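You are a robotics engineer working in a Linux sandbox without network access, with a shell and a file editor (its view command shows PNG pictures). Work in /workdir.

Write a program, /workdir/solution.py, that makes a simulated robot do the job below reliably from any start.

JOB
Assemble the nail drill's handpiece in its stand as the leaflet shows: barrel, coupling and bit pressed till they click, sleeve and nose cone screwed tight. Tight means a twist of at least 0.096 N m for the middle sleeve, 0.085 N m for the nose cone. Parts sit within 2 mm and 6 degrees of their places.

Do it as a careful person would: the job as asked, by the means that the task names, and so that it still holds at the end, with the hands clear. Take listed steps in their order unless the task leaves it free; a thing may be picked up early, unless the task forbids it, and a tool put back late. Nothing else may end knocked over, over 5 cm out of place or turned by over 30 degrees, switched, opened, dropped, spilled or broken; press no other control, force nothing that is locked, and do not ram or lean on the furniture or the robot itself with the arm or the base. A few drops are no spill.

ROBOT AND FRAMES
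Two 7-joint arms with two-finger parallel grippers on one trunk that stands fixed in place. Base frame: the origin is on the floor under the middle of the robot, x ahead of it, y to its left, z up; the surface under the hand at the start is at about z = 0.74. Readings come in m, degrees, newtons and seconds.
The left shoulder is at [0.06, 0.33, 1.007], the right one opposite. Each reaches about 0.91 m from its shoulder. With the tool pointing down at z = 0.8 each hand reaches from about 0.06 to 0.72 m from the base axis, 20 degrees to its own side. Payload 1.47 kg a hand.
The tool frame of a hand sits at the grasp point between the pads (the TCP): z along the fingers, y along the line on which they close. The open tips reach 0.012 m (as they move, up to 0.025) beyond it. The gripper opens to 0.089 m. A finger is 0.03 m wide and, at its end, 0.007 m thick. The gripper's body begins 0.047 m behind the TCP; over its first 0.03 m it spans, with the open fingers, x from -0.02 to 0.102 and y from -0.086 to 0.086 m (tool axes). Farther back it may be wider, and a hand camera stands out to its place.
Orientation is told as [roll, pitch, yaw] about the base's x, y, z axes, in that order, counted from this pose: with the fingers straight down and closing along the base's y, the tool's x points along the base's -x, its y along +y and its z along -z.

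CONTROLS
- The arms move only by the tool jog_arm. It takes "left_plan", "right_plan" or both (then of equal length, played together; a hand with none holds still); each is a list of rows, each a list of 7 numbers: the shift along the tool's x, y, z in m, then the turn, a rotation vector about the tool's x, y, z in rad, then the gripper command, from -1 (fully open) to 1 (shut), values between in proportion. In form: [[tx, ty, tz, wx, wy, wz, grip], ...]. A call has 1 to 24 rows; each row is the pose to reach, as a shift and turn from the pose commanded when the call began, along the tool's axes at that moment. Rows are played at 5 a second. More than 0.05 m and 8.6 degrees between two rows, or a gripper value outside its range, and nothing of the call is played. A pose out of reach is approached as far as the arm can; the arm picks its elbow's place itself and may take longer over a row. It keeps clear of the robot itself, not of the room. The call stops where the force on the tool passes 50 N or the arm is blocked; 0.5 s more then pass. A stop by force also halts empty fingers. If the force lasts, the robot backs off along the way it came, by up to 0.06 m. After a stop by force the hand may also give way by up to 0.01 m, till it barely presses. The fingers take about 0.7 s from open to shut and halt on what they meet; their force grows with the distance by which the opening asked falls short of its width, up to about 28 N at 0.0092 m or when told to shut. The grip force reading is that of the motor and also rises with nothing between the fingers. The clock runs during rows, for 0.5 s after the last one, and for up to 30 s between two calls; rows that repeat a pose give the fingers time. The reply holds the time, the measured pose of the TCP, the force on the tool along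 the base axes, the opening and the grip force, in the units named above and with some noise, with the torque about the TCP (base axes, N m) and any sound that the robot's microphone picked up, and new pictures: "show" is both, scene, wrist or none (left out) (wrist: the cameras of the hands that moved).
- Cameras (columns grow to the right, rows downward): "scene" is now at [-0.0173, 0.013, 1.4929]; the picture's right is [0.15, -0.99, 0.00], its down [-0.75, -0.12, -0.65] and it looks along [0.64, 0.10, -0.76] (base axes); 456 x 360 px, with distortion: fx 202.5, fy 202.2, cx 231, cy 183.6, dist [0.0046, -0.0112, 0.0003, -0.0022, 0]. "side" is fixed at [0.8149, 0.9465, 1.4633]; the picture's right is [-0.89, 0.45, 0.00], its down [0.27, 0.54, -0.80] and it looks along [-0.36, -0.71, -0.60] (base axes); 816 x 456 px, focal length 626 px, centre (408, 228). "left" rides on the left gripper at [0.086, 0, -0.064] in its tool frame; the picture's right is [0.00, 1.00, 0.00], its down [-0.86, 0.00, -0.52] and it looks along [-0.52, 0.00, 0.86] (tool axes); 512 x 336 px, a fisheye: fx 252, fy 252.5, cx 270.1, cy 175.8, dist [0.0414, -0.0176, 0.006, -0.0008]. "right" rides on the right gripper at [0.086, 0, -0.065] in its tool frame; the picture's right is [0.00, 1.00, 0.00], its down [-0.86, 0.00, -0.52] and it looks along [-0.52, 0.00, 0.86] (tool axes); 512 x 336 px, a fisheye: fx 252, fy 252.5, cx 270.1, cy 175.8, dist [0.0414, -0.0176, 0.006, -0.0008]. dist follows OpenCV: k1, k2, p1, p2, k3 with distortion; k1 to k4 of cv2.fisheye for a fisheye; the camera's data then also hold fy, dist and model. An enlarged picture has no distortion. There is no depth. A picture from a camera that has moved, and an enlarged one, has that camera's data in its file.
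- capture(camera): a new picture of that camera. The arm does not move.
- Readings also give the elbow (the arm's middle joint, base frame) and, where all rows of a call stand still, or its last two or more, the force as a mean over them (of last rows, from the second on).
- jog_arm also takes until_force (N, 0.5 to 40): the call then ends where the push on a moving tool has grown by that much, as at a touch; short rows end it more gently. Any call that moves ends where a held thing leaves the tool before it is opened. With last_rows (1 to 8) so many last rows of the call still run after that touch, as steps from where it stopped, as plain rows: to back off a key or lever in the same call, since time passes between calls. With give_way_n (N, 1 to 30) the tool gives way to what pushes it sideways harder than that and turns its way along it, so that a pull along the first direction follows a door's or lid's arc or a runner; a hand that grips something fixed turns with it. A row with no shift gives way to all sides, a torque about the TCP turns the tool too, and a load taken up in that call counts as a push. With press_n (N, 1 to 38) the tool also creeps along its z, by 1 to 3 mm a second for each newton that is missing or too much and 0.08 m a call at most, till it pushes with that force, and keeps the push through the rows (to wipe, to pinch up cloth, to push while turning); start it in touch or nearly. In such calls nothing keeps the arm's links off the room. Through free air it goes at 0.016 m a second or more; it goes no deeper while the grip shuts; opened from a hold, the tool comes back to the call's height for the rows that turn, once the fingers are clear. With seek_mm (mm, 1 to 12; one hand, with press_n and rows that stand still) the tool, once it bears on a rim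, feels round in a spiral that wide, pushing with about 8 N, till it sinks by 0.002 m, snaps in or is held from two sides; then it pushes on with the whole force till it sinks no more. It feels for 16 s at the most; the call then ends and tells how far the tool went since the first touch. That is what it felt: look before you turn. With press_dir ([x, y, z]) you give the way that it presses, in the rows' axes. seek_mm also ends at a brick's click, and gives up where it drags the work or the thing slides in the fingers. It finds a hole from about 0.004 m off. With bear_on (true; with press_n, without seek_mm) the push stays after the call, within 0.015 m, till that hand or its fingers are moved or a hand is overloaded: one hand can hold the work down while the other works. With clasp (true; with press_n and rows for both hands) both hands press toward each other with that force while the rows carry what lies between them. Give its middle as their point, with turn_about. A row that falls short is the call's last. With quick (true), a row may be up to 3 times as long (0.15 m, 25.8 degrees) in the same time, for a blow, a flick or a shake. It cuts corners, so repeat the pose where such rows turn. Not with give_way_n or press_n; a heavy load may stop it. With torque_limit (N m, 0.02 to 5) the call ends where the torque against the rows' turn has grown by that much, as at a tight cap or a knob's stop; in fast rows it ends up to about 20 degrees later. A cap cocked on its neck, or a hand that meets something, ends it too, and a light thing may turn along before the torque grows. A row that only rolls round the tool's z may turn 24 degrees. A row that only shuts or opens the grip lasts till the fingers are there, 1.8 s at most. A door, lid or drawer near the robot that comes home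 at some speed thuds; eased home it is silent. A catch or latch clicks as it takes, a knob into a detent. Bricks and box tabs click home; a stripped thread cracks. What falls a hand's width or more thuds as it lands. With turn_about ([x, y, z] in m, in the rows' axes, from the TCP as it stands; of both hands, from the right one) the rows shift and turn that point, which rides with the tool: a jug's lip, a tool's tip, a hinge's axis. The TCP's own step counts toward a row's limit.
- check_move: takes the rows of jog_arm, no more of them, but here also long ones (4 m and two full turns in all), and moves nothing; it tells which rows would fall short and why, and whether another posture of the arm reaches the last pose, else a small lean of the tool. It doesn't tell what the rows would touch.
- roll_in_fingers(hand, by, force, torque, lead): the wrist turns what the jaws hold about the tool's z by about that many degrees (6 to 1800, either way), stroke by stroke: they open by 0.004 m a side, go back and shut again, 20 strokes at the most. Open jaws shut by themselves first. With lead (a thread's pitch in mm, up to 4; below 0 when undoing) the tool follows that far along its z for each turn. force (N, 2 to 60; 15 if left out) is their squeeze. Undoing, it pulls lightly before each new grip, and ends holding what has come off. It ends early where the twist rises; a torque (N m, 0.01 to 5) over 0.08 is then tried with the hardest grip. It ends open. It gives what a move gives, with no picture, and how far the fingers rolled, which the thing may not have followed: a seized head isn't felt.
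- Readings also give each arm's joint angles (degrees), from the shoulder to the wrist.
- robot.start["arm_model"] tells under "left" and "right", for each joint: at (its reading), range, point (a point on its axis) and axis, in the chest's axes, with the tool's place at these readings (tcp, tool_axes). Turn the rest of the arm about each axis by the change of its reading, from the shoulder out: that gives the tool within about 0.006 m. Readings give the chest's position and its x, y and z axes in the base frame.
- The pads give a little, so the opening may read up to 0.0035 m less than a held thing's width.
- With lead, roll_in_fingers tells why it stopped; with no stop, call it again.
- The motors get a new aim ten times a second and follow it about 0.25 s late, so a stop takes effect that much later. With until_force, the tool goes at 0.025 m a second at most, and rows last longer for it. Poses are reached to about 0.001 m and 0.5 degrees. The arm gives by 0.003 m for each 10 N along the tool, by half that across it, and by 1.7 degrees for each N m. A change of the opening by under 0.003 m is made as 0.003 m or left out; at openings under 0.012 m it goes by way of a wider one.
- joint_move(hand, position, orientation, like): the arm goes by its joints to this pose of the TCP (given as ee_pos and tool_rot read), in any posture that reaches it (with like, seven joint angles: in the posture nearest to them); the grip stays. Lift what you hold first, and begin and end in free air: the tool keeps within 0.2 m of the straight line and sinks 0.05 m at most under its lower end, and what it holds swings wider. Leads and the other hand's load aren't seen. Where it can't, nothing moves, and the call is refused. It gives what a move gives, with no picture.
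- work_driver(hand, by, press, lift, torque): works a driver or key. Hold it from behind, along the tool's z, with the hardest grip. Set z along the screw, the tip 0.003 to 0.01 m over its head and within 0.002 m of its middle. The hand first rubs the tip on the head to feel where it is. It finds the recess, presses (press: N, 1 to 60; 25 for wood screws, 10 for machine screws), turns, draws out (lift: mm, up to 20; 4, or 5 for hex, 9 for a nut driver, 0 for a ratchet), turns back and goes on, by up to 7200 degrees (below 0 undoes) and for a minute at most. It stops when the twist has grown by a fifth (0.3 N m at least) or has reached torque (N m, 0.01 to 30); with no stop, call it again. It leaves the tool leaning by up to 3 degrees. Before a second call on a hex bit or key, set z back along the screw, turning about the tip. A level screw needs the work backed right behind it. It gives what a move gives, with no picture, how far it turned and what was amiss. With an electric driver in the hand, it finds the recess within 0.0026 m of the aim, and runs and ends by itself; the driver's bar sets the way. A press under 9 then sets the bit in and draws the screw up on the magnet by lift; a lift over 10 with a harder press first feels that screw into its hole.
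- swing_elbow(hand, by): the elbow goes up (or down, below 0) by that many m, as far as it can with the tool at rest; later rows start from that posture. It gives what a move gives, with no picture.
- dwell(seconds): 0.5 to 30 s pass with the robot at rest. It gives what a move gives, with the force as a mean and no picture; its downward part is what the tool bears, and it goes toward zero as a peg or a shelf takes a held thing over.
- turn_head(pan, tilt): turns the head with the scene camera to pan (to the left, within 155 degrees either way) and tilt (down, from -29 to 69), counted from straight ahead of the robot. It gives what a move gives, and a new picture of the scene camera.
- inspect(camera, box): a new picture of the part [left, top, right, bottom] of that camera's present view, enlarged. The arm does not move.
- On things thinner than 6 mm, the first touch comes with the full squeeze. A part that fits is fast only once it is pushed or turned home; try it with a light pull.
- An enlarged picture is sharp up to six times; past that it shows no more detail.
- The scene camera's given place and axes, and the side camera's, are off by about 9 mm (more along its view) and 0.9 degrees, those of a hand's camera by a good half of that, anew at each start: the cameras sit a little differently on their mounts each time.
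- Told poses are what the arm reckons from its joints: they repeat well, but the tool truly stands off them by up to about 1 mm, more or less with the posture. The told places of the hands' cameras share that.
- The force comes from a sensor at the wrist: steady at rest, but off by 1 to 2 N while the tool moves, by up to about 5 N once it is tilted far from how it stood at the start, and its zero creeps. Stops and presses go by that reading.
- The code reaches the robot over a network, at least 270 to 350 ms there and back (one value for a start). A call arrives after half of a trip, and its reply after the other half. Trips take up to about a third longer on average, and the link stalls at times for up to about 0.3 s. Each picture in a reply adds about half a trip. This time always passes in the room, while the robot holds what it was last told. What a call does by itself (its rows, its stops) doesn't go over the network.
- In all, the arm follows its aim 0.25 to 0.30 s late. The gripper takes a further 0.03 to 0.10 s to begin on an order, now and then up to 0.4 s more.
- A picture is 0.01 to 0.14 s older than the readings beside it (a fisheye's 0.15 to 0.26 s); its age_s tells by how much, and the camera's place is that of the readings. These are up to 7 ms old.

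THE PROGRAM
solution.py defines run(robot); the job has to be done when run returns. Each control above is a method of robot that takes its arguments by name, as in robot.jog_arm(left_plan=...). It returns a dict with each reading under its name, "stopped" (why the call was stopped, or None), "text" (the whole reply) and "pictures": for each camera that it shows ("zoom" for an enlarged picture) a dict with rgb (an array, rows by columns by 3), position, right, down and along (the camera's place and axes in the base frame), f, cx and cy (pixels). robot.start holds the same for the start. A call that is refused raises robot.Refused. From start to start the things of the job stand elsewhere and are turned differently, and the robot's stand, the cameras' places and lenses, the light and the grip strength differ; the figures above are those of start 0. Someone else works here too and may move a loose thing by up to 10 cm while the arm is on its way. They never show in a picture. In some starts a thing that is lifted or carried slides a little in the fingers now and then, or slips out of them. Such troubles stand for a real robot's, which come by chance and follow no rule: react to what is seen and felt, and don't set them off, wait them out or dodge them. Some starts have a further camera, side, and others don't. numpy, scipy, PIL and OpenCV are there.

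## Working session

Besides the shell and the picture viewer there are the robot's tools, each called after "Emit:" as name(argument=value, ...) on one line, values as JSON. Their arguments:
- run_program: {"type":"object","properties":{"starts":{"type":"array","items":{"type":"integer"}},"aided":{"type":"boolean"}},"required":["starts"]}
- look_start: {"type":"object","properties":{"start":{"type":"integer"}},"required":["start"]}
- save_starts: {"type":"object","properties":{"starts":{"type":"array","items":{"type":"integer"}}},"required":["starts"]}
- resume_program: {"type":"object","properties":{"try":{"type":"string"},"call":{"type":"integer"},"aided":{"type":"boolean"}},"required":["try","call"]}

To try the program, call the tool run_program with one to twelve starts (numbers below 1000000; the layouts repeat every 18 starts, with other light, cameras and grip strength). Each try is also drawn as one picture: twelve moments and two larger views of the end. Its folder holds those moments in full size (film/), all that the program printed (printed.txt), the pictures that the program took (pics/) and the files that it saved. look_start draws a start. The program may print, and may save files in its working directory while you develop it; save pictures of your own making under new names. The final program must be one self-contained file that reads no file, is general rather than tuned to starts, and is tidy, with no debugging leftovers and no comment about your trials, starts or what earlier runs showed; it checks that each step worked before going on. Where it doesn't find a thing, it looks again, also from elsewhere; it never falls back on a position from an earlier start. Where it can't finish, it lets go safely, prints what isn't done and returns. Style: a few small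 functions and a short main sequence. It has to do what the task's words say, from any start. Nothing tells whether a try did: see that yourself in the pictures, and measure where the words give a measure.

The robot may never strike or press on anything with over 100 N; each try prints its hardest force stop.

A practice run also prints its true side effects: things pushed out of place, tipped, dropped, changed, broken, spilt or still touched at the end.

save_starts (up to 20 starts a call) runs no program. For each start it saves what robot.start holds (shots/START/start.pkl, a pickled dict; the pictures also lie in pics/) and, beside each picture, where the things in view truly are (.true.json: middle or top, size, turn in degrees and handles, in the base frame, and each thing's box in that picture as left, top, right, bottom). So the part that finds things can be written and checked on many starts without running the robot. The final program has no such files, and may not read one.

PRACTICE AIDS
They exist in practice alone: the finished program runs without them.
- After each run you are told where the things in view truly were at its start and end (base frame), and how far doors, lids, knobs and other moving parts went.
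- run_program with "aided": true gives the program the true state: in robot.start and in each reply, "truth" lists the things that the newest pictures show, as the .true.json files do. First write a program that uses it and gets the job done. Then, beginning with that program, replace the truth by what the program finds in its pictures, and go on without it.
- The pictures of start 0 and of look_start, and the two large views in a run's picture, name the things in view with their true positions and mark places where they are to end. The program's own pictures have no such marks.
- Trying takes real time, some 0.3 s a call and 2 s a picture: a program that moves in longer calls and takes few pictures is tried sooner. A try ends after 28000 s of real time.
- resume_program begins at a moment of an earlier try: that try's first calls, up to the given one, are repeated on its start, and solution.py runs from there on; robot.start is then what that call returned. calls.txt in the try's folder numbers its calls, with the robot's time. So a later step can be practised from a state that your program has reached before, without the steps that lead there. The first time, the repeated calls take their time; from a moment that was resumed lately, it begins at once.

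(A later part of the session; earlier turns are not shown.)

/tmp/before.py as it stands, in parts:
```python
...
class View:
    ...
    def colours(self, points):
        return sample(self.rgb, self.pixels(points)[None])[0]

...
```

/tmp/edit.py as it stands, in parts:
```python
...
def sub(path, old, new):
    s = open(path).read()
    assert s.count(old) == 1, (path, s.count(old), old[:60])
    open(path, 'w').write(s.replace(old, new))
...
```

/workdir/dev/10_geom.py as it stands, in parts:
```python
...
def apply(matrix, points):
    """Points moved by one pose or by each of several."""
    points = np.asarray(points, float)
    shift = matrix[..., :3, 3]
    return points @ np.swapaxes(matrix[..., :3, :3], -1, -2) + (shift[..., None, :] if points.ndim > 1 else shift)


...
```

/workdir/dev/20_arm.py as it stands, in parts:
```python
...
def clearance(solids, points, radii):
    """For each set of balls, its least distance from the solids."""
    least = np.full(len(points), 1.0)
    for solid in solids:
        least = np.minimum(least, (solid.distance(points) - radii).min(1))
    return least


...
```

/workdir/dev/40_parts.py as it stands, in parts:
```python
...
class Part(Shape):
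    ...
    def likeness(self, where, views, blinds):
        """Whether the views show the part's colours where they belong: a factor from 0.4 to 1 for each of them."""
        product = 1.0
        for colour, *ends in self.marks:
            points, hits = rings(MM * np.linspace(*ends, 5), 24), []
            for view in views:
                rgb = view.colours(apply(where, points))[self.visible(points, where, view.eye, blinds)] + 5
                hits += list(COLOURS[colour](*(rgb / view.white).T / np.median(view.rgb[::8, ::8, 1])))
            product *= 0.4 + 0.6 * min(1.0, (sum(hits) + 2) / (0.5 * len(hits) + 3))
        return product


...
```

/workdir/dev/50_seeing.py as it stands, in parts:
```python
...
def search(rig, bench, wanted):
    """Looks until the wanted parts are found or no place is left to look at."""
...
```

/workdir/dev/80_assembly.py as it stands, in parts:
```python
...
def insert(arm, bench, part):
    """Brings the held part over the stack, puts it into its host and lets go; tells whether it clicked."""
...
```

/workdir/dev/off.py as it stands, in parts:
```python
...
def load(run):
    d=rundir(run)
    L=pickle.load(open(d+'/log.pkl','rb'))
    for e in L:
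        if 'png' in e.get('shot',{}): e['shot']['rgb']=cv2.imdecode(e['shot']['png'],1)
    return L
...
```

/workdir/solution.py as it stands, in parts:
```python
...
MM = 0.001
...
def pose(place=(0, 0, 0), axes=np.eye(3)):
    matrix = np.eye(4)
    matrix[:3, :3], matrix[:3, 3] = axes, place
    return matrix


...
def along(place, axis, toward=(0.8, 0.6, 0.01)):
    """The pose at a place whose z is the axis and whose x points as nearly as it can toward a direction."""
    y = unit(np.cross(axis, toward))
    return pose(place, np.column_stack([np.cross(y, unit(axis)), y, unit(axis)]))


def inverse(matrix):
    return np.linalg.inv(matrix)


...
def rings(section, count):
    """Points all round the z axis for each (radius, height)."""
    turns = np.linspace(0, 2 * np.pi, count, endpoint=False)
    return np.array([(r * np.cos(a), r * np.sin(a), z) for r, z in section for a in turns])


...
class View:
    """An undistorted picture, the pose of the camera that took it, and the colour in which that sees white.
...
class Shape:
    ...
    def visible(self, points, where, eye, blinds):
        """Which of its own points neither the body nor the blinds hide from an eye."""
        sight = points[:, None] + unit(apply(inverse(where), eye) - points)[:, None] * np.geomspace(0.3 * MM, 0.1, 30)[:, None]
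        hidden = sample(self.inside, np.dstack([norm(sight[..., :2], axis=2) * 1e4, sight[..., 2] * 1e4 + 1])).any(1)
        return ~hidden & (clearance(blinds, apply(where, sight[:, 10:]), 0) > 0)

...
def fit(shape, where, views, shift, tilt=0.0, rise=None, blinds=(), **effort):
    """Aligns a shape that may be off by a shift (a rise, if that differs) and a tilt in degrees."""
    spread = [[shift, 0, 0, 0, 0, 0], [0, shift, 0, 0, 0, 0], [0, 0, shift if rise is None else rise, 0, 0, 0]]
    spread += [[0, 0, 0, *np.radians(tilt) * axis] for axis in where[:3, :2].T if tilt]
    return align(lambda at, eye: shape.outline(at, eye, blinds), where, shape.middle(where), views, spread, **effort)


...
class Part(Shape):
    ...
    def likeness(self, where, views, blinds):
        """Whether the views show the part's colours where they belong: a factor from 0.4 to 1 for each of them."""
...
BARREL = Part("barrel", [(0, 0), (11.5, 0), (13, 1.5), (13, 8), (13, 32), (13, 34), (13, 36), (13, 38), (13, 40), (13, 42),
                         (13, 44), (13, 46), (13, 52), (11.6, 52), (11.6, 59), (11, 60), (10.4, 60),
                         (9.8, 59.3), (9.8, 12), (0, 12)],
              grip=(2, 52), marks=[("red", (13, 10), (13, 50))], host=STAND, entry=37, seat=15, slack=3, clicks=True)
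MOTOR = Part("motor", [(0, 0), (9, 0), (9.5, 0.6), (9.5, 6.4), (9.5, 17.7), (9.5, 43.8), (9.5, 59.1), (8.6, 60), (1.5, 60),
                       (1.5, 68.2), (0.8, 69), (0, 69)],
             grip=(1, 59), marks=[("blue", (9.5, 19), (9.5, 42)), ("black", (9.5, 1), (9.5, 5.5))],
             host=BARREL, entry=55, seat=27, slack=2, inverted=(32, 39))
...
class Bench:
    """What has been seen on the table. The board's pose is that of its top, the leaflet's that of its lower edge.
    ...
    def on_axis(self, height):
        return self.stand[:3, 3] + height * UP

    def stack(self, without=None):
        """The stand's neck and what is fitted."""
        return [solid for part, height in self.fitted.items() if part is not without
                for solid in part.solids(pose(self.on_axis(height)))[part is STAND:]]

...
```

View /tmp/a.png

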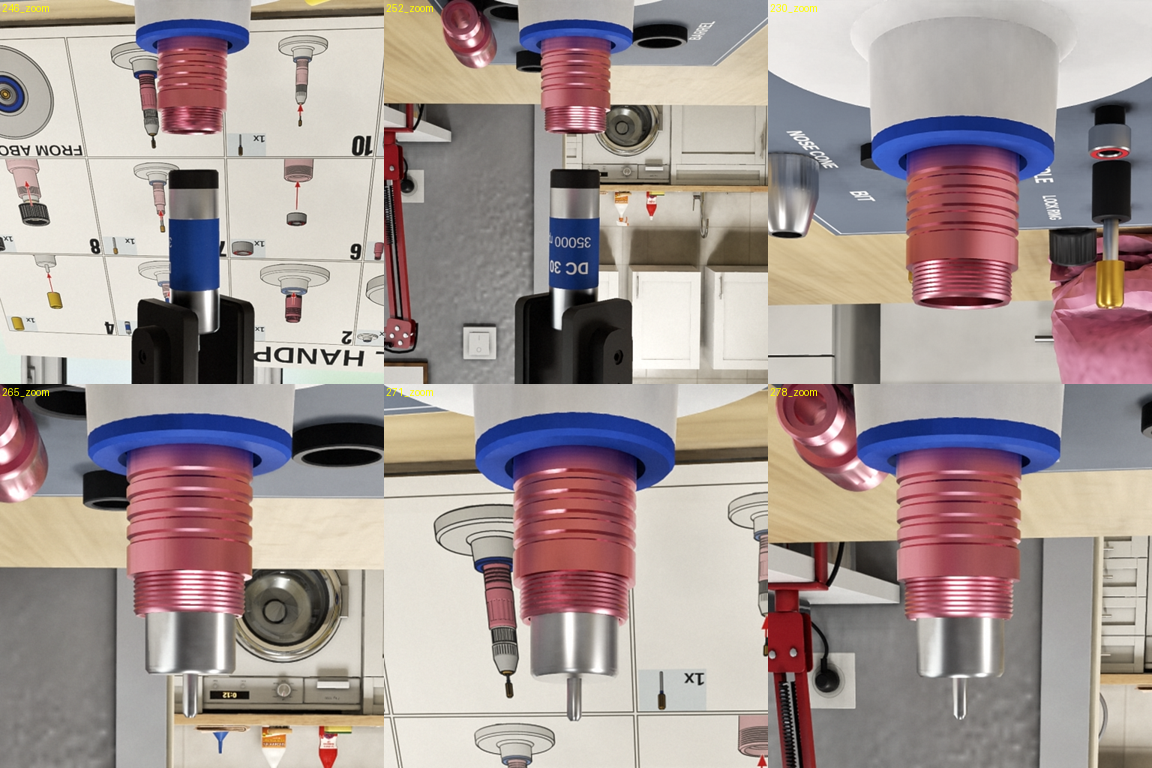

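```bash
cd /workdir; cat > /tmp/m140.py <<'E'
import sys,json,importlib.util,numpy as np
from PIL import Image
spec=importlib.util.spec_from_file_location('s',sys.argv[1]); S=importlib.util.module_from_spec(spec); spec.loader.exec_module(S)
globals().update(vars(S))
for n in (265,271,278):
    j=json.load(open(f'runs/043_start140/pics/{n}_zoom.json')); j['rgb']=np.array(Image.open(f'runs/043_start140/pics/{n}_zoom.png').convert('RGB'))
    v=View(j); b=Bench(); b.stand=pose([0.61,0.105,0.752]); b.fitted[BARREL]=BARREL.seat
    w,s=max((fit(BARREL,pose(b.on_axis(BARREL.seat)),[v],sh,1.0,None,b.stack(BARREL),rounds=21) for sh in (.003,.006,.01)),key=last)
    v.camera=pose(b.on_axis(BARREL.seat))@inverse(along(w[:3,3],w[:3,2],[1,0,0]))@v.camera
    bl=b.stack()
    for k in range(3):
        where,score=max((fit(MOTOR,pose(b.on_axis(h)),[v],0.0006,1.5,0.002,bl,rounds=18) for h in (MOTOR.seat,MOTOR.seat+.004,MOTOR.seat)),key=last)
        vis=[int(MOTOR.visible(rings(MM*np.linspace(*e,5),24),where,v.eye,bl).sum()) for c,*e in MOTOR.marks]
        print(n,round(s,2),'score',round(score,2),'h',((where-b.stand)[:3,3]*1e3).round(1),'like',round(MOTOR.likeness(where,[v],bl),2),vis)
E
python3 /tmp/m140.py solution.py; cat dev/off.py | head -60; ls /tmp/*.py
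```

```text
265 0.32 score 0.3 h [ 0.1 -0.4 33.5] like 0.42 [14, 0]
265 0.32 score 0.31 h [-0.5 -0.7 33.2] like 0.43 [11, 0]
265 0.32 score 0.31 h [-0.5 -0.8 33.2] like 0.43 [11, 0]
271 0.28 score 0.3 h [ 1.5  0.1 33.2] like 0.43 [12, 0]
271 0.28 score 0.3 h [ 1.5  0.1 33.2] like 0.43 [12, 0]
271 0.28 score 0.36 h [ 0.2 -0.6 33.4] like 0.43 [12, 0]
278 0.34 score 0.21 h [ 0.5 -0.5 33.3] like 0.41 [16, 0]
278 0.34 score 0.23 h [-0.6 -0.1 33.9] like 0.43 [12, 0]
278 0.34 score 0.22 h [ 0.2 -0.2 33.4] like 0.43 [12, 0]
import sys,glob,pickle,time,os
os.environ["OMP_NUM_THREADS"]=os.environ["OPENBLAS_NUM_THREADS"]="1"
NOLOG=1
def say(*a): print(*[np.round(x,4).tolist() if isinstance(x,(np.ndarray,float)) else x for x in a])
for _f in sorted(glob.glob('/workdir/dev/[1-8][0-9]_*.py')): exec(compile(open(_f).read(),_f,'exec'))
np.set_printoptions(precision=4,suppress=True,linewidth=200)
def rundir(run):
    r,_,st=str(run).partition('.')
    return glob.glob(f'/workdir/runs/{int(r):03d}_start{st or "*"}')[0]
def load(run):
    d=rundir(run)
    L=pickle.load(open(d+'/log.pkl','rb'))
    for e in L:
        if 'png' in e.get('shot',{}): e['shot']['rgb']=cv2.imdecode(e['shot']['png'],1)
    return L
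def view_of(e,mount=None):
    if e['cam']=='scene': return View(e['shot'])
    T=e['tools'][e['cam']]; m=e['mount'] if mount is None else mount
    v=View(e['shot'],T@m@inverse(T)); v.tool=T
    if e.get('white') is not None: v.white=e['white']
    return v
def draw(v,items,scale=1,crop=None,col=(0,255,0)):
    im=cv2.resize(v.rgb.astype(np.uint8),None,fx=scale,fy=scale,interpolation=cv2.INTER_CUBIC).copy()
    for pts in items:
        if len(pts)==0: continue
        for u in (v.pixels(pts)+0.5)*scale-0.5:
            if 0<=u[0]<im.shape[1]-1 and 0<=u[1]<im.shape[0]-1: im[int(round(u[1])),int(round(u[0]))]=col
    return im
def sheet(ims,cols,path='/tmp/a.png'):
    h=max(i.shape[0] for i in ims);w=max(i.shape[1] for i in ims)
    S=np.zeros((h*((len(ims)+cols-1)//cols),w*cols,3),np.uint8)
    for k,i in enumerate(ims): S[k//cols*h:k//cols*h+i.shape[0],k%cols*w:k%cols*w+i.shape[1]]=i
    cv2.imwrite(path,S[...,::-1])
def circle_map(pairs,rs,zs,half=None):
    "pairs: (view, where)"
    out=0
    for v,W in pairs:
        loc=apply(inverse(W),v.eye); f=np.arctan2(loc[1],loc[0])
        a=f+(np.linspace(-1.45,1.45,40) if half else np.linspace(0,2*np.pi,72,endpoint=False))
        Z,R,A=np.meshgrid(zs,rs,a,indexing='ij')
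        P=np.stack([R*np.cos(A),R*np.sin(A),Z],-1).reshape(len(zs),-1,3); Q=np.stack([R*np.cos(A+1e-3),R*np.sin(A+1e-3),Z],-1).reshape(len(zs),-1,3)
        u=v.pixels(apply(W,P)); d=unit(v.pixels(apply(W,Q))-u+1e-12)
        E=sample(v.edges(0),u); s=E[...,0]*(d[...,1]**2-d[...,0]**2)-2*E[...,1]*d[...,0]*d[...,1]
        out=out+s.reshape(len(zs),len(rs),-1).mean(2)
    return out/len(pairs)
def peaks(M,rs,zs,n=14,thr=0.1):
    D=cv2.dilate(M.astype(np.float32),np.ones((7,7))); i,j=np.where((M.astype(np.float32)>=D)&(M>thr)); o=np.argsort(-M[i,j])[:n]
    return sorted([(round(float(rs[j[k]])*1e3,2),round(float(zs[i[k]])*1e3,2),round(float(M[i[k],j[k]]),2)) for k in o],key=lambda t:t[1])
def score(S,W,v,count=700,blur=0):
    P,D=S.outline(W,v.eye,count=count)
    return (Match(v,P,D,W[:3,3]).sums(np.zeros((1,6)))[0],len(P)) if len(P) else (0,0)
def refine_profile(make,params,pairs,fixed=(),iters=4,steps=(0.8,0.4,0.2,0.1),shift=0.0008,tilt=0.5):
    "make(params)->section"
    params=dict(params)
    def total(p):
        S=Shape(*make(**p)); r=np.array([score(S,W,v) for v,W in pairs]); return r[:,0].sum()/r[:,1].sum()
    for it in range(iters):
        S=Shape(*make(**params)); pairs[:]=[(v,fit(S,W,[v],shift,tilt,rounds=18,tries=500)[0]) for v,W in pairs]
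        best=total(params)
        for k in params:
/tmp/base.py
/tmp/before.py
/tmp/bit.py
/tmp/board.py
/tmp/board2.py
/tmp/board3.py
/tmp/board4.py
/tmp/c1.py
/tmp/c2.py
/tmp/c3.py
/tmp/c64.py
/tmp/c64b.py
/tmp/c74.py
/tmp/c77.py
/tmp/c81.py
/tmp/chk.py
/tmp/cock.py
/tmp/cone1.py
/tmp/cone2.py
/tmp/e.py
/tmp/e1.py
/tmp/e105.py
/tmp/e14.py
/tmp/e44.py
/tmp/e70.py
/tmp/eb.py
/tmp/ec.py
/tmp/ed1.py
/tmp/ed2.py
/tmp/ed3.py
/tmp/ed4.py
/tmp/edit.py
/tmp/ev.py
/tmp/exp.py
/tmp/fp.py
/tmp/fp2.py
/tmp/fs.py
/tmp/lk.py
/tmp/low.py
/tmp/m140.py
/tmp/mkall.py
/tmp/mkcases.py
/tmp/mkobs.py
/tmp/ob.py
/tmp/ob1.py
/tmp/ob2.py
/tmp/ob2s.py
/tmp/ob3.py
/tmp/ob4.py
/tmp/ob5.py
/tmp/ob5s.py
/tmp/ob6.py
/tmp/ob7.py
/tmp/over.py
/tmp/over2.py
/tmp/p1.py
/tmp/p2.py
/tmp/p27.py
/tmp/p28.py
/tmp/p29.py
/tmp/p3.py
/tmp/p4.py
/tmp/p5.py
/tmp/p6.py
/tmp/p7.py
/tmp/plans.py
/tmp/plans2.py
/tmp/q.py
/tmp/q1.py
/tmp/q2.py
/tmp/q3.py
/tmp/q4.py
/tmp/q5.py
/tmp/q6.py
/tmp/q7.py
/tmp/q8.py
/tmp/q9.py
/tmp/r1.py
/tmp/r12.py
/tmp/r12b.py
/tmp/r2.py
/tmp/r3.py
/tmp/r30.py
/tmp/r4.py
/tmp/r5.py
/tmp/r6.py
/tmp/r66.py
/tmp/r7.py
/tmp/r8.py
/tmp/r9.py
/tmp/reg.py
/tmp/regr.py
/tmp/state.py
/tmp/t.py
/tmp/t2.py
/tmp/t3.py
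/tmp/t4.py
/tmp/t5.py
/tmp/t6.py
/tmp/tab.py
/tmp/tab2.py
/tmp/up2.py
/tmp/upside.py
/tmp/v1.py
/tmp/v2.py
/tmp/v3.py
```

```bash
cd /workdir; cat /tmp/edit.py; cat /tmp/lk.py
```

```text
import re
def sub(path, old, new):
    s = open(path).read()
    assert s.count(old) == 1, (path, s.count(old), old[:60])
    open(path, 'w').write(s.replace(old, new))
def between(path, start, end, new):
    s = open(path).read()
    i = s.index(start); j = s.index(end, i) if end else len(s)
    open(path, 'w').write(s[:i] + new + s[j:])
exec(open('/workdir/dev/off.py').read())
def say(*a): pass
byname={p.name:p for p in LEAFLET_ORDER}; longname={v:k for k,v in LONG.items()}
class H: pass
R=[]
for d in sorted(glob.glob('/workdir/runs/03[24]_start*'))[int(sys.argv[1])::2]:
    L=pickle.load(open(d+'/log.pkl','rb'))
    for e in L:
        if not e['tag'].startswith('measure'): continue
        part=byname[e['tag'][8:]]; e['shot']['rgb']=cv2.imdecode(e['shot']['png'],1)
        bench=Bench(); bench.stand=e['note']['stand']
        bench.fitted={STAND:0,**{p:p.seat for p in LEAFLET_ORDER[:LEAFLET_ORDER.index(part)+1]}}
        t=np.array(e['truth'][longname[part]]['centre'])-bench.stand[:3,3]; there=norm(t[:2])<0.01
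        other={'left':'right','right':'left'}[e['cam']]; h=H(); h.tool=e['tools'][other]; h.opening=e['widths'][other]
        height=t[2]-part.length/2 if there else part.entry
        try: view=registered(view_of(e),bench,part,pose(bench.on_axis(height)),h)
        except Trouble: continue
        blinds=hand_solids(h.tool,h.opening)+bench.stack(without=part)
        where,score=max((fit(part,pose(bench.on_axis(z)),[view],0.0006,1.5,0.002,blinds,rounds=18) for z in (part.seat,height)),key=last)
        R.append((d[-12:],e['n'],part.name,there,score,part.likeness(where,[view],blinds)))
pickle.dump(R,open('/tmp/lk%s.pkl'%sys.argv[1],'wb'))
```

```bash
cd /workdir; cat dev/45_scene.py | sed -n 60,175p
```

```text
    if min(board_score, leaflet_score, stand_score) < 0.1:
        return False
    bench.board, bench.leaflet, bench.stand = board, leaflet, stand
    view.white = white_in(view, bench)
    ground, scale = view.ground(bench.table + 0.055), MM * view.focal / norm(board[:3, 3] - view.eye)
    depth = cv2.distanceTransform(cloth(view, scale) & (ground[..., 0] < 0.95), cv2.DIST_L2, 5)
    middle = ground.reshape(-1, 3)[depth.argmax()]
    radius = depth.max() * norm(middle - view.eye) / view.focal
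    bench.clutter = [Solid(pose([*middle[:2], bench.table]), share * radius, height)
                     for share, height in ((1, 0.04), (0.87, 0.07), (0.72, 0.1), (0.55, 0.13)) if radius > 0.04]
    return True


def lumps(view, bench, hand):
    """Places in a view from above where edges of all directions meet that no known thing accounts for,
    each with its strength. Thin bright lettering is rubbed out first."""
    ground, middle = view.ground(bench.table + 0.018), len(view.rgb) // 2
    scale = MM * view.focal / norm(ground[middle, middle] - view.eye)
    rubbed = cv2.morphologyEx(view.rgb, cv2.MORPH_OPEN, disc(3.6 * scale))
    lettering = (view.rgb - rubbed).min(2) > 0.5 * np.ptp(view.rgb - rubbed, axis=2)
    vectors = edge_vectors(np.where(lettering[..., None], rubbed, view.rgb))
    vectors /= (norm(vectors, axis=2) + 5)[..., None]
    known = [solid for solid in bench.things() if solid not in bench.clutter]
    known += [Solid(pose(corner), 4 * MM, 9 * MM) for corner in apply(bench.board, rim(BOARD, 0, 1))]
    vectors[view.cover(known, 2.5 * MM) | view.cover(hand, 6 * MM) | (cloth(view, scale) > 0)] = 0
    mixed = (cv2.GaussianBlur(norm(vectors, axis=2), (0, 0), 8 * scale)
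             - norm(cv2.GaussianBlur(vectors, (0, 0), 8 * scale), axis=2)).astype(np.float32)
    peaks = (mixed == cv2.dilate(mixed, np.ones((int(25 * scale),) * 2))) & (mixed > 0.12)
    peaks &= (ground[..., 0] > 0.3) & (abs(ground[..., 1]) < 0.62)
    return sorted(zip(mixed[peaks], ground[peaks]), key=first, reverse=True)


def resting(part, axis, floor):
    """A part's pose with its middle over a point of the floor and its lowest edge on that."""
    radii, heights = part.section.T
    lowest = (heights * axis[2] - radii * norm(axis[:2])).min()
    return along(floor - lowest * UP - axis * [1, 1, 0] * part.length / 2, axis)


def flipped(part, where, pivot=None):
    """A part turned end over end about a point at some height in it, or else about the middle of its grip."""
    return where @ pose(2 * (part.grip.mean() if pivot is None else pivot) * UP) @ turn([1, 0, 0], 180)


def judged(bench, part, where, views, shift, tilt, apparent):
    """A part's pose fitted to the views, led by a score for its outline and its colour. A part that has been found
    already needs more evidence."""
    blinds = [solid for solid in bench.things(part) if solid.distance(part.middle(where)) < 0.06]
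    where, score = fit(part, where, views, shift, tilt, blinds=blinds, apparent=apparent, rounds=18)
    return score * part.likeness(where, views, blinds) * (part.clear / 0.35 if part in bench.loose else 1), part, where


def weight(guess):
    """A guess's score, favouring a large part over a small one that fits a piece of it."""
    score, part, _ = guess
    return score * (part.length + 2 * part.radius) ** 0.25


def guesses(bench, part, view, place):
    """The likeliest poses in one view of a part near a place: standing, lying or leaning."""
    floor, short = bench.floor(place), part.length < 0.035
    lying = [apply(turn(np.cross(view.eye - place, axis), dip), axis)
             for axis in map(heading, range(0, 360, 12 if short else 6)) for dip in (-18, 0, 18)]
    leaning = [heading(azimuth, 62) for azimuth in range(0, 360, 45) if short]
    starts = []
    for axes, reach, count in (([UP, -UP], 0.03, 2), (lying, part.length / 2 + 0.012, 4), (leaning, 0.025, 1)):
        found = sorted((slid(view, part, resting(part, axis, floor), reach) for axis in axes), key=first)[-60:]
        found.sort(key=lambda guess: guess[0] * part.likeness(guess[1], [view], []))
        starts += [where for _, where in found[-count:]]
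    return [judged(bench, part, where, [view], 0.007, 14, 0.0015) for where in starts]


def holder_guesses(bench, views, place):
    """The poses in which parts would stand in or on their holders near a place."""
    return [judged(bench, part, pose(bench.holder(part) + rise * MM * UP), views, 0.002, 4, 0.0015)
            for part in LEAFLET_ORDER if part not in bench.fitted and norm((bench.holder(part) - place)[:2]) < 0.03
            for rise in (0, HOLDERS[part][3])]


def sinking(part, where, solids):
    """How far a part seems to sink into any of the solids."""
    return max(0, -clearance(solids, apply(where, rings(part.section, 30))[None], 0)[0])


def right_way_round(where, view):
    """Above zero if the end of the coupling that a view shows has the bore that a pose has there, wide or narrow.
    The wide one is darker than its mouth nearly all round."""
    facing = unit(view.eye - where[:3, 3]) @ where[:3, 2]
    middles = grid(*[np.arange(-1.2, 1.3, 0.4)] * 2, [17 if facing > 0 else 1])[:, None]
    bore, mouth = (sample(view.rgb[..., 1], view.pixels(apply(where, MM * (middles + rings([(radius, 0)], 24))))) + 9
                   for radius in (2.8, 4.4))
    return facing ** 3 * (np.percentile(np.log(mouth / bore), 35, axis=1).max() - 0.5)


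def confirmed(bench, found, views):
    """The best of the guesses, either way round and at any depth along the first view's line of sight. It scores
    nothing if it lies within another part, or if it also fits farther along its axis, as on a long straight edge."""
    def likely(guess):
        return weight(guess) * np.clip(1.3 - sinking(*guess[1:], bench.surfaces()) / 0.008, 0.3, 1)

    found, tried = sorted(found, key=weight), []
    rivals = {guess[1]: guess for guess in found[:-2] if guess[1] is not found[-1][1]}
    for _, part, where in found[-2:] + sorted(rivals.values(), key=weight)[-2:]:
        sight = unit(part.middle(where) - views[0].eye)
        tried += [judged(bench, part, pose(depth * sight) @ start, views, 0.004, 8, 0.002)
                  for start in (where, flipped(part, where, part.length / 2)) for depth in (-0.008, 0, 0.008)]
    _, part, where = max(tried, key=likely)
    fine = [judged(bench, part, start, views, 0.0007, 2, 0.0005)
            for start in [where, where] + [flipped(part, where, pivot) for pivot in (None, 0, part.length / 2, part.length)]]
    confirmed.tried = tried + fine
    score, part, where = max(fine, key=likely)
    if part is COUPLING and sum(right_way_round(where, view) for view in views) < 0:
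        where = flipped(part, where)
    beyond = max(judged(bench, part, where @ pose(share * part.length * UP), views, 0.0003, 0.5, 0.0005)[0]
                 for share in (-0.8, 0.8))
    return score * (beyond < 0.45 * score and sinking(part, where, bench.parts(without=part)) < 6 * MM), part, where
```

```bash
cd /workdir; python3 - <<'E'
import sys; sys.path.insert(0,'/tmp')
from edit import *
sub('dev/40_parts.py','''            for view in views:
                rgb = view.colours(apply(where, points))[self.visible(points, where, view.eye, blinds)] + 5
''','''            bare = clearance(blinds, apply(where, points)[:, None], 0) > 0
            for view in views:
                rgb = view.colours(apply(where, points))[bare & self.visible(points, where, view.eye, blinds)] + 5
''')
E
sed -i "s#runs/03\[24\]_start\*'))#runs/03[24]_start*')+glob.glob('/workdir/runs/040_start*'))#" /tmp/lk.py
(timeout 560 python3 /tmp/lk.py 0 & timeout 560 python3 /tmp/lk.py 1; wait); python3 - <<'E'
import pickle,numpy as np
R=pickle.load(open('/tmp/lk0.pkl','rb'))+pickle.load(open('/tmp/lk1.pkl','rb'))
for n in dict.fromkeys(r[2] for r in R):
    g=[r for r in R if r[2]==n and r[3]]; b=[r for r in R if r[2]==n and not r[3]]
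    s=np.sort([r[4] for r in g]); l=np.sort([r[5] for r in g])
    print(n,len(g),'score',s[:4].round(2),np.median(s).round(2),'like',l[:4].round(2),np.median(l).round(2),'absent',[(round(r[4],2),round(r[5],2)) for r in b])
E
```

```text
barrel 73 score [0.37 0.39 0.4  0.41] 0.48 like [1. 1. 1. 1.] 1.0 absent []
motor 37 score [0.31 0.32 0.32 0.33] 0.4 like [0.64 0.64 0.64 0.64] 0.64 absent []
coupling 73 score [0.26 0.32 0.44 0.45] 0.54 like [0.76 1.   1.   1.  ] 1.0 absent [(0.33, np.float64(0.44)), (0.29, np.float64(0.44))]
middle sleeve 72 score [0.36 0.38 0.38 0.41] 0.5 like [1. 1. 1. 1.] 1.0 absent []
bearing 79 score [0.22 0.25 0.34 0.34] 0.42 like [0.42 0.42 0.64 0.76] 0.8 absent []
spindle 37 score [0.31 0.37 0.38 0.39] 0.51 like [1. 1. 1. 1.] 1.0 absent []
lock ring 36 score [0.36 0.37 0.38 0.39] 0.48 like [1. 1. 1. 1.] 1.0 absent []
nose cone 72 score [0.27 0.27 0.28 0.28] 0.42 like [1. 1. 1. 1.] 1.0 absent []
bit 40 score [0.44 0.44 0.45 0.45] 0.52 like [1. 1. 1. 1.] 1.0 absent []
```

```bash
cd /workdir; python3 - <<'E'
import pickle,numpy as np
R=pickle.load(open('/tmp/lk0.pkl','rb'))+pickle.load(open('/tmp/lk1.pkl','rb'))
for r in R:
    if r[3] and r[2] in('bearing','coupling') and (r[5]<0.79 or r[4]<0.3): print(r)
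print(np.sort([r[5] for r in R if r[2]=='bearing']).round(2))
print(np.sort([r[4] for r in R if r[2]=='nose cone']).round(2))
E
```

```text
('034_start114', 626, 'coupling', np.True_, 0.2616055842843493, np.float64(0.7636363636363637))
('040_start130', 469, 'bearing', np.True_, 0.38619350099825045, np.float64(0.41904761904761906))
('032_start105', 474, 'bearing', np.True_, 0.2472552001006622, 0.8)
('032_start105', 480, 'bearing', np.True_, 0.3413548041973068, np.float64(0.64))
('034_start111', 457, 'bearing', np.True_, 0.49545308102353053, np.float64(0.41904761904761906))
('040_start125', 493, 'bearing', np.True_, 0.22485360464899806, 0.8)
('040_start125', 499, 'bearing', np.True_, 0.3477904299464957, np.float64(0.7619047619047619))
[0.42 0.42 0.64 0.76 0.8  0.8  0.8  0.8  0.8  0.8  0.8  0.8  0.8  0.8
 0.8  0.8  0.8  0.8  0.8  0.8  0.8  0.8  0.8  0.8  0.8  0.8  0.8  0.8
 0.8  0.8  0.8  0.8  0.8  0.8  0.8  0.8  0.8  0.8  0.8  0.8  0.8  0.8
 1.   1.   1.   1.   1.   1.   1.   1.   1.   1.   1.   1.   1.   1.
 1.   1.   1.   1.   1.   1.   1.   1.   1.   1.   1.   1.   1.   1.
 1.   1.   1.   1.   1.   1.   1.   1.   1.  ]
[0.27 0.27 0.28 0.28 0.3  0.3  0.32 0.32 0.32 0.34 0.35 0.35 0.36 0.36
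 0.37 0.38 0.38 0.38 0.38 0.39 0.39 0.39 0.4  0.4  0.4  0.41 0.41 0.41
 0.41 0.41 0.41 0.41 0.42 0.42 0.42 0.42 0.42 0.42 0.43 0.43 0.43 0.43
 0.43 0.43 0.43 0.44 0.44 0.44 0.44 0.44 0.44 0.44 0.44 0.45 0.45 0.45
 0.46 0.46 0.46 0.46 0.46 0.46 0.48 0.48 0.49 0.49 0.5  0.5  0.51 0.52
 0.52 0.54]
```

```bash
cd /workdir; grep -l "50 N\|force on the tool" runs/032_*/out.txt | head; grep -h -i -B6 -A2 "stopped.*50\|passed 50\|50 N" runs/032_*/out.txt | cut -c1-260 | head -30; cat > /tmp/seq.py <<'E'
import sys
for s in sys.argv[1:]:
    L=[l.split() for l in open(f'/workdir/runs/043_start{s}/calls.txt')]
    t=0; out=[]; run=[]
    for n,tt,_,c in L:
        d=float(tt)-t; t=float(tt)
        if c in('jog_arm','roll_in_fingers'): run.append((int(n),('R' if c[0]=='r' else '')+'%.1f'%d))
        else:
            if len(run)>9: print(s,run[0][0],' '.join(r[1] for r in run))
            run=[]
E
python3 /tmp/seq.py 142 138
```

```text
runs/032_start101/out.txt
runs/032_start105/out.txt
runs/032_start107/out.txt
runs/032_start90/out.txt
runs/032_start91/out.txt
runs/032_start92/out.txt
runs/032_start93/out.txt
runs/032_start94/out.txt
runs/032_start95/out.txt
runs/032_start96/out.txt
1079     press [0.0857, -0.0077, 0.5322] [-1.2, -0.9, 3.3] 9.8671
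1083     press [0.8857, -0.3077, 0.4322] [-2.9, 0.7, 8.5] 9.7671
1086     press [0.9857, 0.1923, 0.2322] [-2.5, 0.3, 12.9] 9.5671
1090     press [1.0857, -0.0077, 0.0322] [-2.9, 1.1, 16.2] 9.3671
1095     press [0.7857, -0.2077, -0.3678] [-3.4, 1.3, 20.1] 8.9671
1098     press [0.3857, 0.2923, -1.1678] [-4.5, 2.5, 23.8] 8.1671
1102   #184 jog_arm heard: snap | stopped in row 2 (left hand): the force on the tool passed its limit at 50 N (the readings are from after the stop); the commanded pose is now the measured one
1102     press [-1.3143, -0.1077, -9.4678] [-0.2, -0.3, 0.9] -0.1329
1106     released [0.2345, -0.0274, 1.2] [-0.6143, 0.0923, 16.3322]
142 149 1.9 1.2 1.3 1.2 1.3 3.4 1.3 1.0 1.1 1.0 1.1 1.0 1.2 1.1 1.0 1.0 1.1 1.1 1.1 1.0 1.5 1.8
142 183 1.8 1.6 1.3 1.2 1.4 1.2 1.3 1.2 1.3 1.3 1.3 2.0 1.6
142 221 2.0 1.3 1.1 1.1 1.0 1.1 1.1 5.7 3.6 1.0 1.5 2.0
142 257 2.0 1.2 1.1 1.1 1.2 1.1 1.0 2.5 1.3 1.2 1.3 1.3 1.0 1.1 1.1 1.0 1.1 1.0 1.1 1.1 1.1 1.4 1.8
142 392 1.7 1.2 1.1 1.0 1.1 1.1 1.1 2.1 5.6 1.3 1.0 1.1 1.1 1.0 1.1 1.1 1.1 1.1 1.0 1.1 1.0 1.5 2.1
142 424 2.4 1.6 1.3 1.3 1.3 1.2 1.3 1.3 1.2 1.3 1.3 1.1 1.0 1.1 1.0 1.1 1.1 2.8 1.5
142 466 1.9 1.4 1.1 1.2 5.6 2.5 1.1 1.0 1.5 2.0
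142 497 2.1 1.3 1.1 1.1 1.2 1.0 1.1 5.6 3.7 1.1 1.0 1.5 2.9
142 591 1.7 1.6 1.1 1.0 1.1 1.2 1.1 3.3 1.3 1.3 1.0 1.1 1.0 1.1 1.9 2.2 2.1
138 131 1.8 1.4 1.0 1.3 4.0 1.4 1.3 1.0 1.2 1.1 1.0 1.1 1.1 1.1 1.1 1.1 1.1 1.1 1.0 1.1 1.1 1.1 1.1 1.6 1.8
138 167 1.8 1.7 1.2 1.3 1.3 1.3 1.3 1.3 1.3 1.3 1.4 2.5 1.9
138 205 1.6 1.5 1.1 1.1 1.0 5.8 3.5 1.1 1.1 1.1 1.5 2.0
138 240 2.0 1.5 1.1 2.8 5.7 1.3 1.3 1.3 1.2 1.1 1.1 1.0 1.1 1.1 1.1 1.1 1.1 1.1 1.1 1.2 1.1 1.5 2.0
138 286 1.9 1.3 1.0 1.2 1.1 1.1 1.2 5.7 1.4 5.7 1.2 1.1 1.1 2.3
138 369 1.8 1.2 1.2 1.1 1.1 1.2 1.1 2.1 1.3 1.1 1.1 1.1 1.1 1.1 1.1 1.1 1.1 1.1 1.0 1.9 2.2 2.1
138 400 2.3 1.8 1.3 1.3 1.3 1.3 1.4 1.3 1.3 1.3 1.3 1.3 1.1 1.1 1.1 1.1 1.1 2.8 1.6
138 512 2.1 1.3 1.1 1.2 5.7 1.5 1.1 1.1 1.1 1.2 1.0
138 575 1.8 1.3 1.1 1.1 1.1 1.2 1.1 3.7 1.2 1.4 1.1 1.1 1.1 1.1 1.1 1.1 1.0 1.1 1.1 1.8 2.3 2.1
```

```bash
cd /workdir; python3 /tmp/seq.py 132 134 143; cat > solution.py <<'E'
def run(robot):
    print([l for l in robot.start["text"].split("\n") if "stop" in l or "hardest" in l or "heard" in l])
E
```

```text
132 159 1.7 1.3 1.2 1.3 1.2 1.1 1.1 2.3 5.7 1.2 1.1 1.0 1.1 1.0 1.2 1.0 1.1 1.0 1.1 1.0 1.1 1.4 2.0
132 192 1.8 1.7 1.2 1.4 1.2 1.3 1.2 1.3 1.2 1.3 1.3 2.1 1.5
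132 231 1.9 1.3 1.0 1.1 1.0 1.1 1.1 5.6 3.7 1.1 1.1 1.0 1.5 2.0
132 287 1.8 1.5 1.3 1.2 2.6 5.7 1.2 1.3 1.2 1.1 1.0 1.1 1.1 1.0 1.1 1.4 1.8
132 396 1.8 1.2 1.1 1.8 1.3 1.1 1.1 1.0 1.0 1.1 1.1 1.0 1.1 1.0 1.1 1.4 2.1
132 422 2.2 1.7 1.3 1.2 1.3 1.2 1.3 1.2 1.3 1.2 1.1 1.1 1.0 1.0 1.2 1.1 2.8 1.5
132 464 1.7 1.3 1.1 1.0 1.1 1.1 1.0 5.7 2.0 1.0 1.1 1.5 2.0
132 558 2.0 1.2 1.1 1.3 1.2 1.3 5.5 5.6 1.1 1.0
132 583 1.8 1.4 1.1 1.1 1.2 1.1 1.1 4.1 5.6 1.1 1.0
132 647 1.8 1.2 1.1 1.8 1.1 3.5 1.2 1.3 1.0 1.1 1.0 1.1 1.0 1.1 1.1 1.0 1.1 1.0 1.5 2.0
134 152 1.8 1.3 1.1 1.1 1.1 1.1 1.1 3.6 1.3 1.1 1.1 1.1 1.1 1.1 1.1 1.2 1.0 1.2 1.2 1.0 1.1 1.2 1.1 1.5 2.1
134 186 1.8 1.8 1.3 1.2 1.4 1.3 1.4 1.2 1.3 1.4 1.3 1.3 2.2 1.6
134 223 1.9 1.3 1.1 1.2 1.3 1.1 1.1 5.7 3.6 1.1 1.1 1.6 2.1
134 311 1.9 1.5 1.1 1.2 1.1 1.1 1.1 2.4 5.7 1.3 1.3 1.3 1.1 1.1 1.1 1.1 1.1 1.1 1.2 1.1 1.1 1.1
134 354 2.3 1.8 1.3 1.3 1.3 1.3 1.3 1.3 1.3 1.3 1.3 1.3 2.8 1.5
134 451 2.6 1.5 1.3 1.2 1.1 1.1 1.1 2.3 5.7 1.3 1.1 1.1 1.3 1.1 1.1 1.1 1.1 1.1 1.1 1.1 1.1 1.2 1.1 1.1 1.9 2.1
134 489 2.5 1.7 1.3 1.3 1.3 1.3 1.3 1.3 1.3 1.3 1.3 1.3 1.1 1.1 1.0 1.1 1.2 2.9 1.6
134 534 1.9 1.3 1.4 1.1 1.4 1.3 1.1 5.7 2.3 1.1 1.1 1.5 2.1
134 657 2.0 1.5 1.1 1.1 1.1 1.1 1.1 3.6 1.0 1.2 1.1 1.5 2.1
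143 156 1.8 1.6 1.1 3.9 1.4 1.3 1.2 1.1 1.2 1.1 1.1 1.3 1.1 1.4 1.1 1.1 1.1 1.1 1.2 1.1 1.1 1.1 2.1 2.0
143 190 1.7 1.8 1.3 1.4 1.3 1.4 1.3 1.4 1.3 1.3 1.4 1.3 1.5 2.1 1.6
143 231 1.9 1.3 1.1 5.8 3.7 1.1 1.2 1.1 1.6 2.1
143 264 1.9 1.3 1.1 1.2 2.8 1.4 1.3 1.4 1.2 1.2 1.1 1.1 1.1 1.2 1.1 1.1 1.2 1.2 1.1 1.2 1.1 1.1
143 304 2.2 1.7 1.4 1.3 1.3 1.3 1.4 1.3 1.3 1.3 1.3 1.3 2.7 1.5
143 405 1.8 1.6 1.3 1.1 1.3 1.1 1.2 2.1 5.7 1.3 1.1 1.3 1.1 1.1 1.1 1.0 1.2 1.1 1.1 1.0 1.3 1.0 1.1 1.6 2.0
143 439 2.1 1.9 1.3 1.4 1.4 1.3 1.4 1.4 1.3 1.4 1.3 1.3 1.1 1.2 1.1 1.2 1.1 1.1 3.1 2.4
143 543 2.2 1.4 1.1 1.2 5.8 4.1 1.2 1.1 1.5 2.2
143 635 2.0 1.3 1.3 3.7 1.4 1.4 1.4 1.1 1.1 1.1 1.1 1.1 1.2 1.1 1.2 1.5 2.2
```

Emit:
resume_program(try="043_start142", call=193)

```text
start 142: the program ran to its end; ended at 490 s after 0 calls; force stops 1, the hardest at 50 N; side effects: drill barrel is still touched; picture: runs/044_start142/film.png
truly, at the start (base frame, m): handpiece stand middle [0.602, 0.0, 0.772], turned -90.0 degrees; drill motor middle [0.602, 0.364, 0.774], turned 121.0 degrees; ball bearing middle [0.642, -0.1, 0.76], turned -90.0 degrees; chuck spindle middle [0.642, -0.165, 0.777], turned -90.0 degrees; lock ring middle [0.678, -0.246, 0.758], turned 178.0 degrees; handpiece barrel middle [0.619, 0.268, 0.762], turned -104.0 degrees; shaft coupling middle [0.682, 0.216, 0.755], turned 130.0 degrees; middle sleeve middle [0.707, 0.113, 0.758], turned -33.0 degrees; nose cone middle [0.455, 0.144, 0.751], turned -36.0 degrees; carbide barrel bit middle [0.556, -0.2, 0.769], turned -90.0 degrees; handpiece lesson board middle [0.592, 0.0, 0.755], turned -90.0 degrees; pink t-shirt middle [0.699, -0.417, 0.784], its own corners (two of the hem, then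 the upper outer ends) [[0.605, -0.425, 0.743], [0.709, -0.399, 0.742], [0.618, -0.546, 0.752], [0.63, -0.358, 0.741]], the middle of its top edge [0.809, -0.449, 0.745], 12% lying open
truly, at the end (base frame, m): handpiece stand middle [0.602, 0.0, 0.772], turned -90.0 degrees; drill motor middle [0.602, 0.364, 0.774], turned 121.0 degrees; ball bearing middle [0.642, -0.1, 0.76], turned -90.0 degrees; chuck spindle middle [0.642, -0.165, 0.777], turned -90.0 degrees; lock ring middle [0.678, -0.246, 0.758], turned 178.0 degrees; handpiece barrel middle [0.602, 0.0, 0.797], turned 102.0 degrees; shaft coupling middle [0.682, 0.216, 0.755], turned 130.0 degrees; middle sleeve middle [0.707, 0.113, 0.758], turned -33.0 degrees; nose cone middle [0.455, 0.144, 0.751], turned -36.0 degrees; carbide barrel bit middle [0.556, -0.2, 0.769], turned -90.0 degrees; handpiece lesson board middle [0.592, 0.0, 0.755], turned -90.0 degrees; leaflet middle [0.878, -0.037, 0.873], turned -85.0 degrees; pink t-shirt middle [0.699, -0.417, 0.784], its own corners (two of the hem, then the upper outer ends) [[0.605, -0.425, 0.743], [0.709, -0.399, 0.742], [0.618, -0.546, 0.752], [0.63, -0.358, 0.741]], the middle of its top edge [0.809, -0.449, 0.745], 12% lying open
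['heard: snap', 'stops so far: 1, the hardest at 50 N', 'stopped in row 2 (right hand): the force on the tool passed its limit at 50 N (the readings are from after the stop); the commanded pose is now the measured one']
```

```bash
cd /workdir; ls runs/0[234]*/d_*over_{motor,spindle,lock}* 2>/dev/null; cat runs/0{32,34,40,43}_*/printed.txt | grep Trouble | sort | uniq -c | sort -rn; grep -h -A0 "measured" runs/0{32,34,40}_*/out.txt | wc -l; python3 - <<'E'
import glob,re,collections,numpy as np
H=collections.defaultdict(list)
for f in glob.glob('/workdir/runs/03[24]_*/out.txt')+glob.glob('/workdir/runs/040_*/out.txt'):
    lastm=None
    for l in open(f):
        m=re.search(r'measured \[.*, .*, (.*)\] tilt',l)
        if m: lastm=float(m[1])
        m=re.search(r'checkpoint \d+ done (.*) t ',l)
        if m: H[m[1]].append(lastm)
for k,v in H.items(): print(k,len(v),np.percentile(v,[0,10,50,90,100]).round(1))
E
```

```text
runs/022_start6/d_505_over_spindle.jpg
runs/022_start8/d_318_over_motor.jpg
runs/022_start8/d_324_over_motor.jpg
runs/022_start8/d_347_over_motor.jpg
runs/024_start1/d_429_over_spindle.jpg
runs/027_start44/d_1055_over_spindle.jpg
runs/027_start44/d_1119_over_spindle.jpg
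runs/027_start44/d_1145_over_spindle.jpg
runs/027_start44/d_746_over_spindle.jpg
runs/027_start44/d_810_over_spindle.jpg
runs/027_start44/d_836_over_spindle.jpg
runs/027_start44/d_903_over_spindle.jpg
runs/027_start44/d_968_over_spindle.jpg
runs/027_start44/d_994_over_spindle.jpg
runs/029_start67/d_472_over_spindle.jpg
runs/029_start68/d_216_over_motor.jpg
runs/029_start68/d_222_over_motor.jpg
runs/032_start90/d_231_over_motor.jpg
runs/040_start121/d_493_over_spindle.jpg
     16 Trouble: a part slipped out of the fingers.
      6 Trouble: the coupling was not made out from above.
      4 Trouble: the coupling is upside down.
      4 Trouble: the bearing sits askew.
      3 Trouble: the fingers missed the coupling.
      3 Trouble: the bearing is not home.
      2 Trouble: the nose cone does not go in.
      2 Trouble: the middle sleeve is not where it was.
      1 Trouble: the nose cone is not where it was.
      1 Trouble: the nose cone is not home.
      1 Trouble: the motor was not found.
      1 Trouble: the motor is not on the stack.
      1 Trouble: the fingers missed the lock ring.
      1 Trouble: the fingers missed the bit.
      1 Trouble: the barrel was not found.
      1 Trouble: the barrel sits askew.
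      1 Trouble: the barrel is not where it was.
1043
barrel 36 [14.7 14.7 15.  15.7 16. ]
motor 36 [26.4 26.6 27.1 27.9 28.3]
coupling 36 [84.8 86.  86.4 86.8 87.1]
middle sleeve 36 [66.2 66.5 66.7 67.2 67.4]
bearing 36 [129.7 129.8 130.  130.1 131. ]
spindle 36 [ 99.3  99.4  99.7 100.1 100.8]
lock ring 36 [105.9 106.1 106.5 106.7 106.8]
nose cone 36 [124.2 124.5 125.1 125.5 125.8]
bit 36 [140.1 140.7 141.3 142.2 142.9]
```

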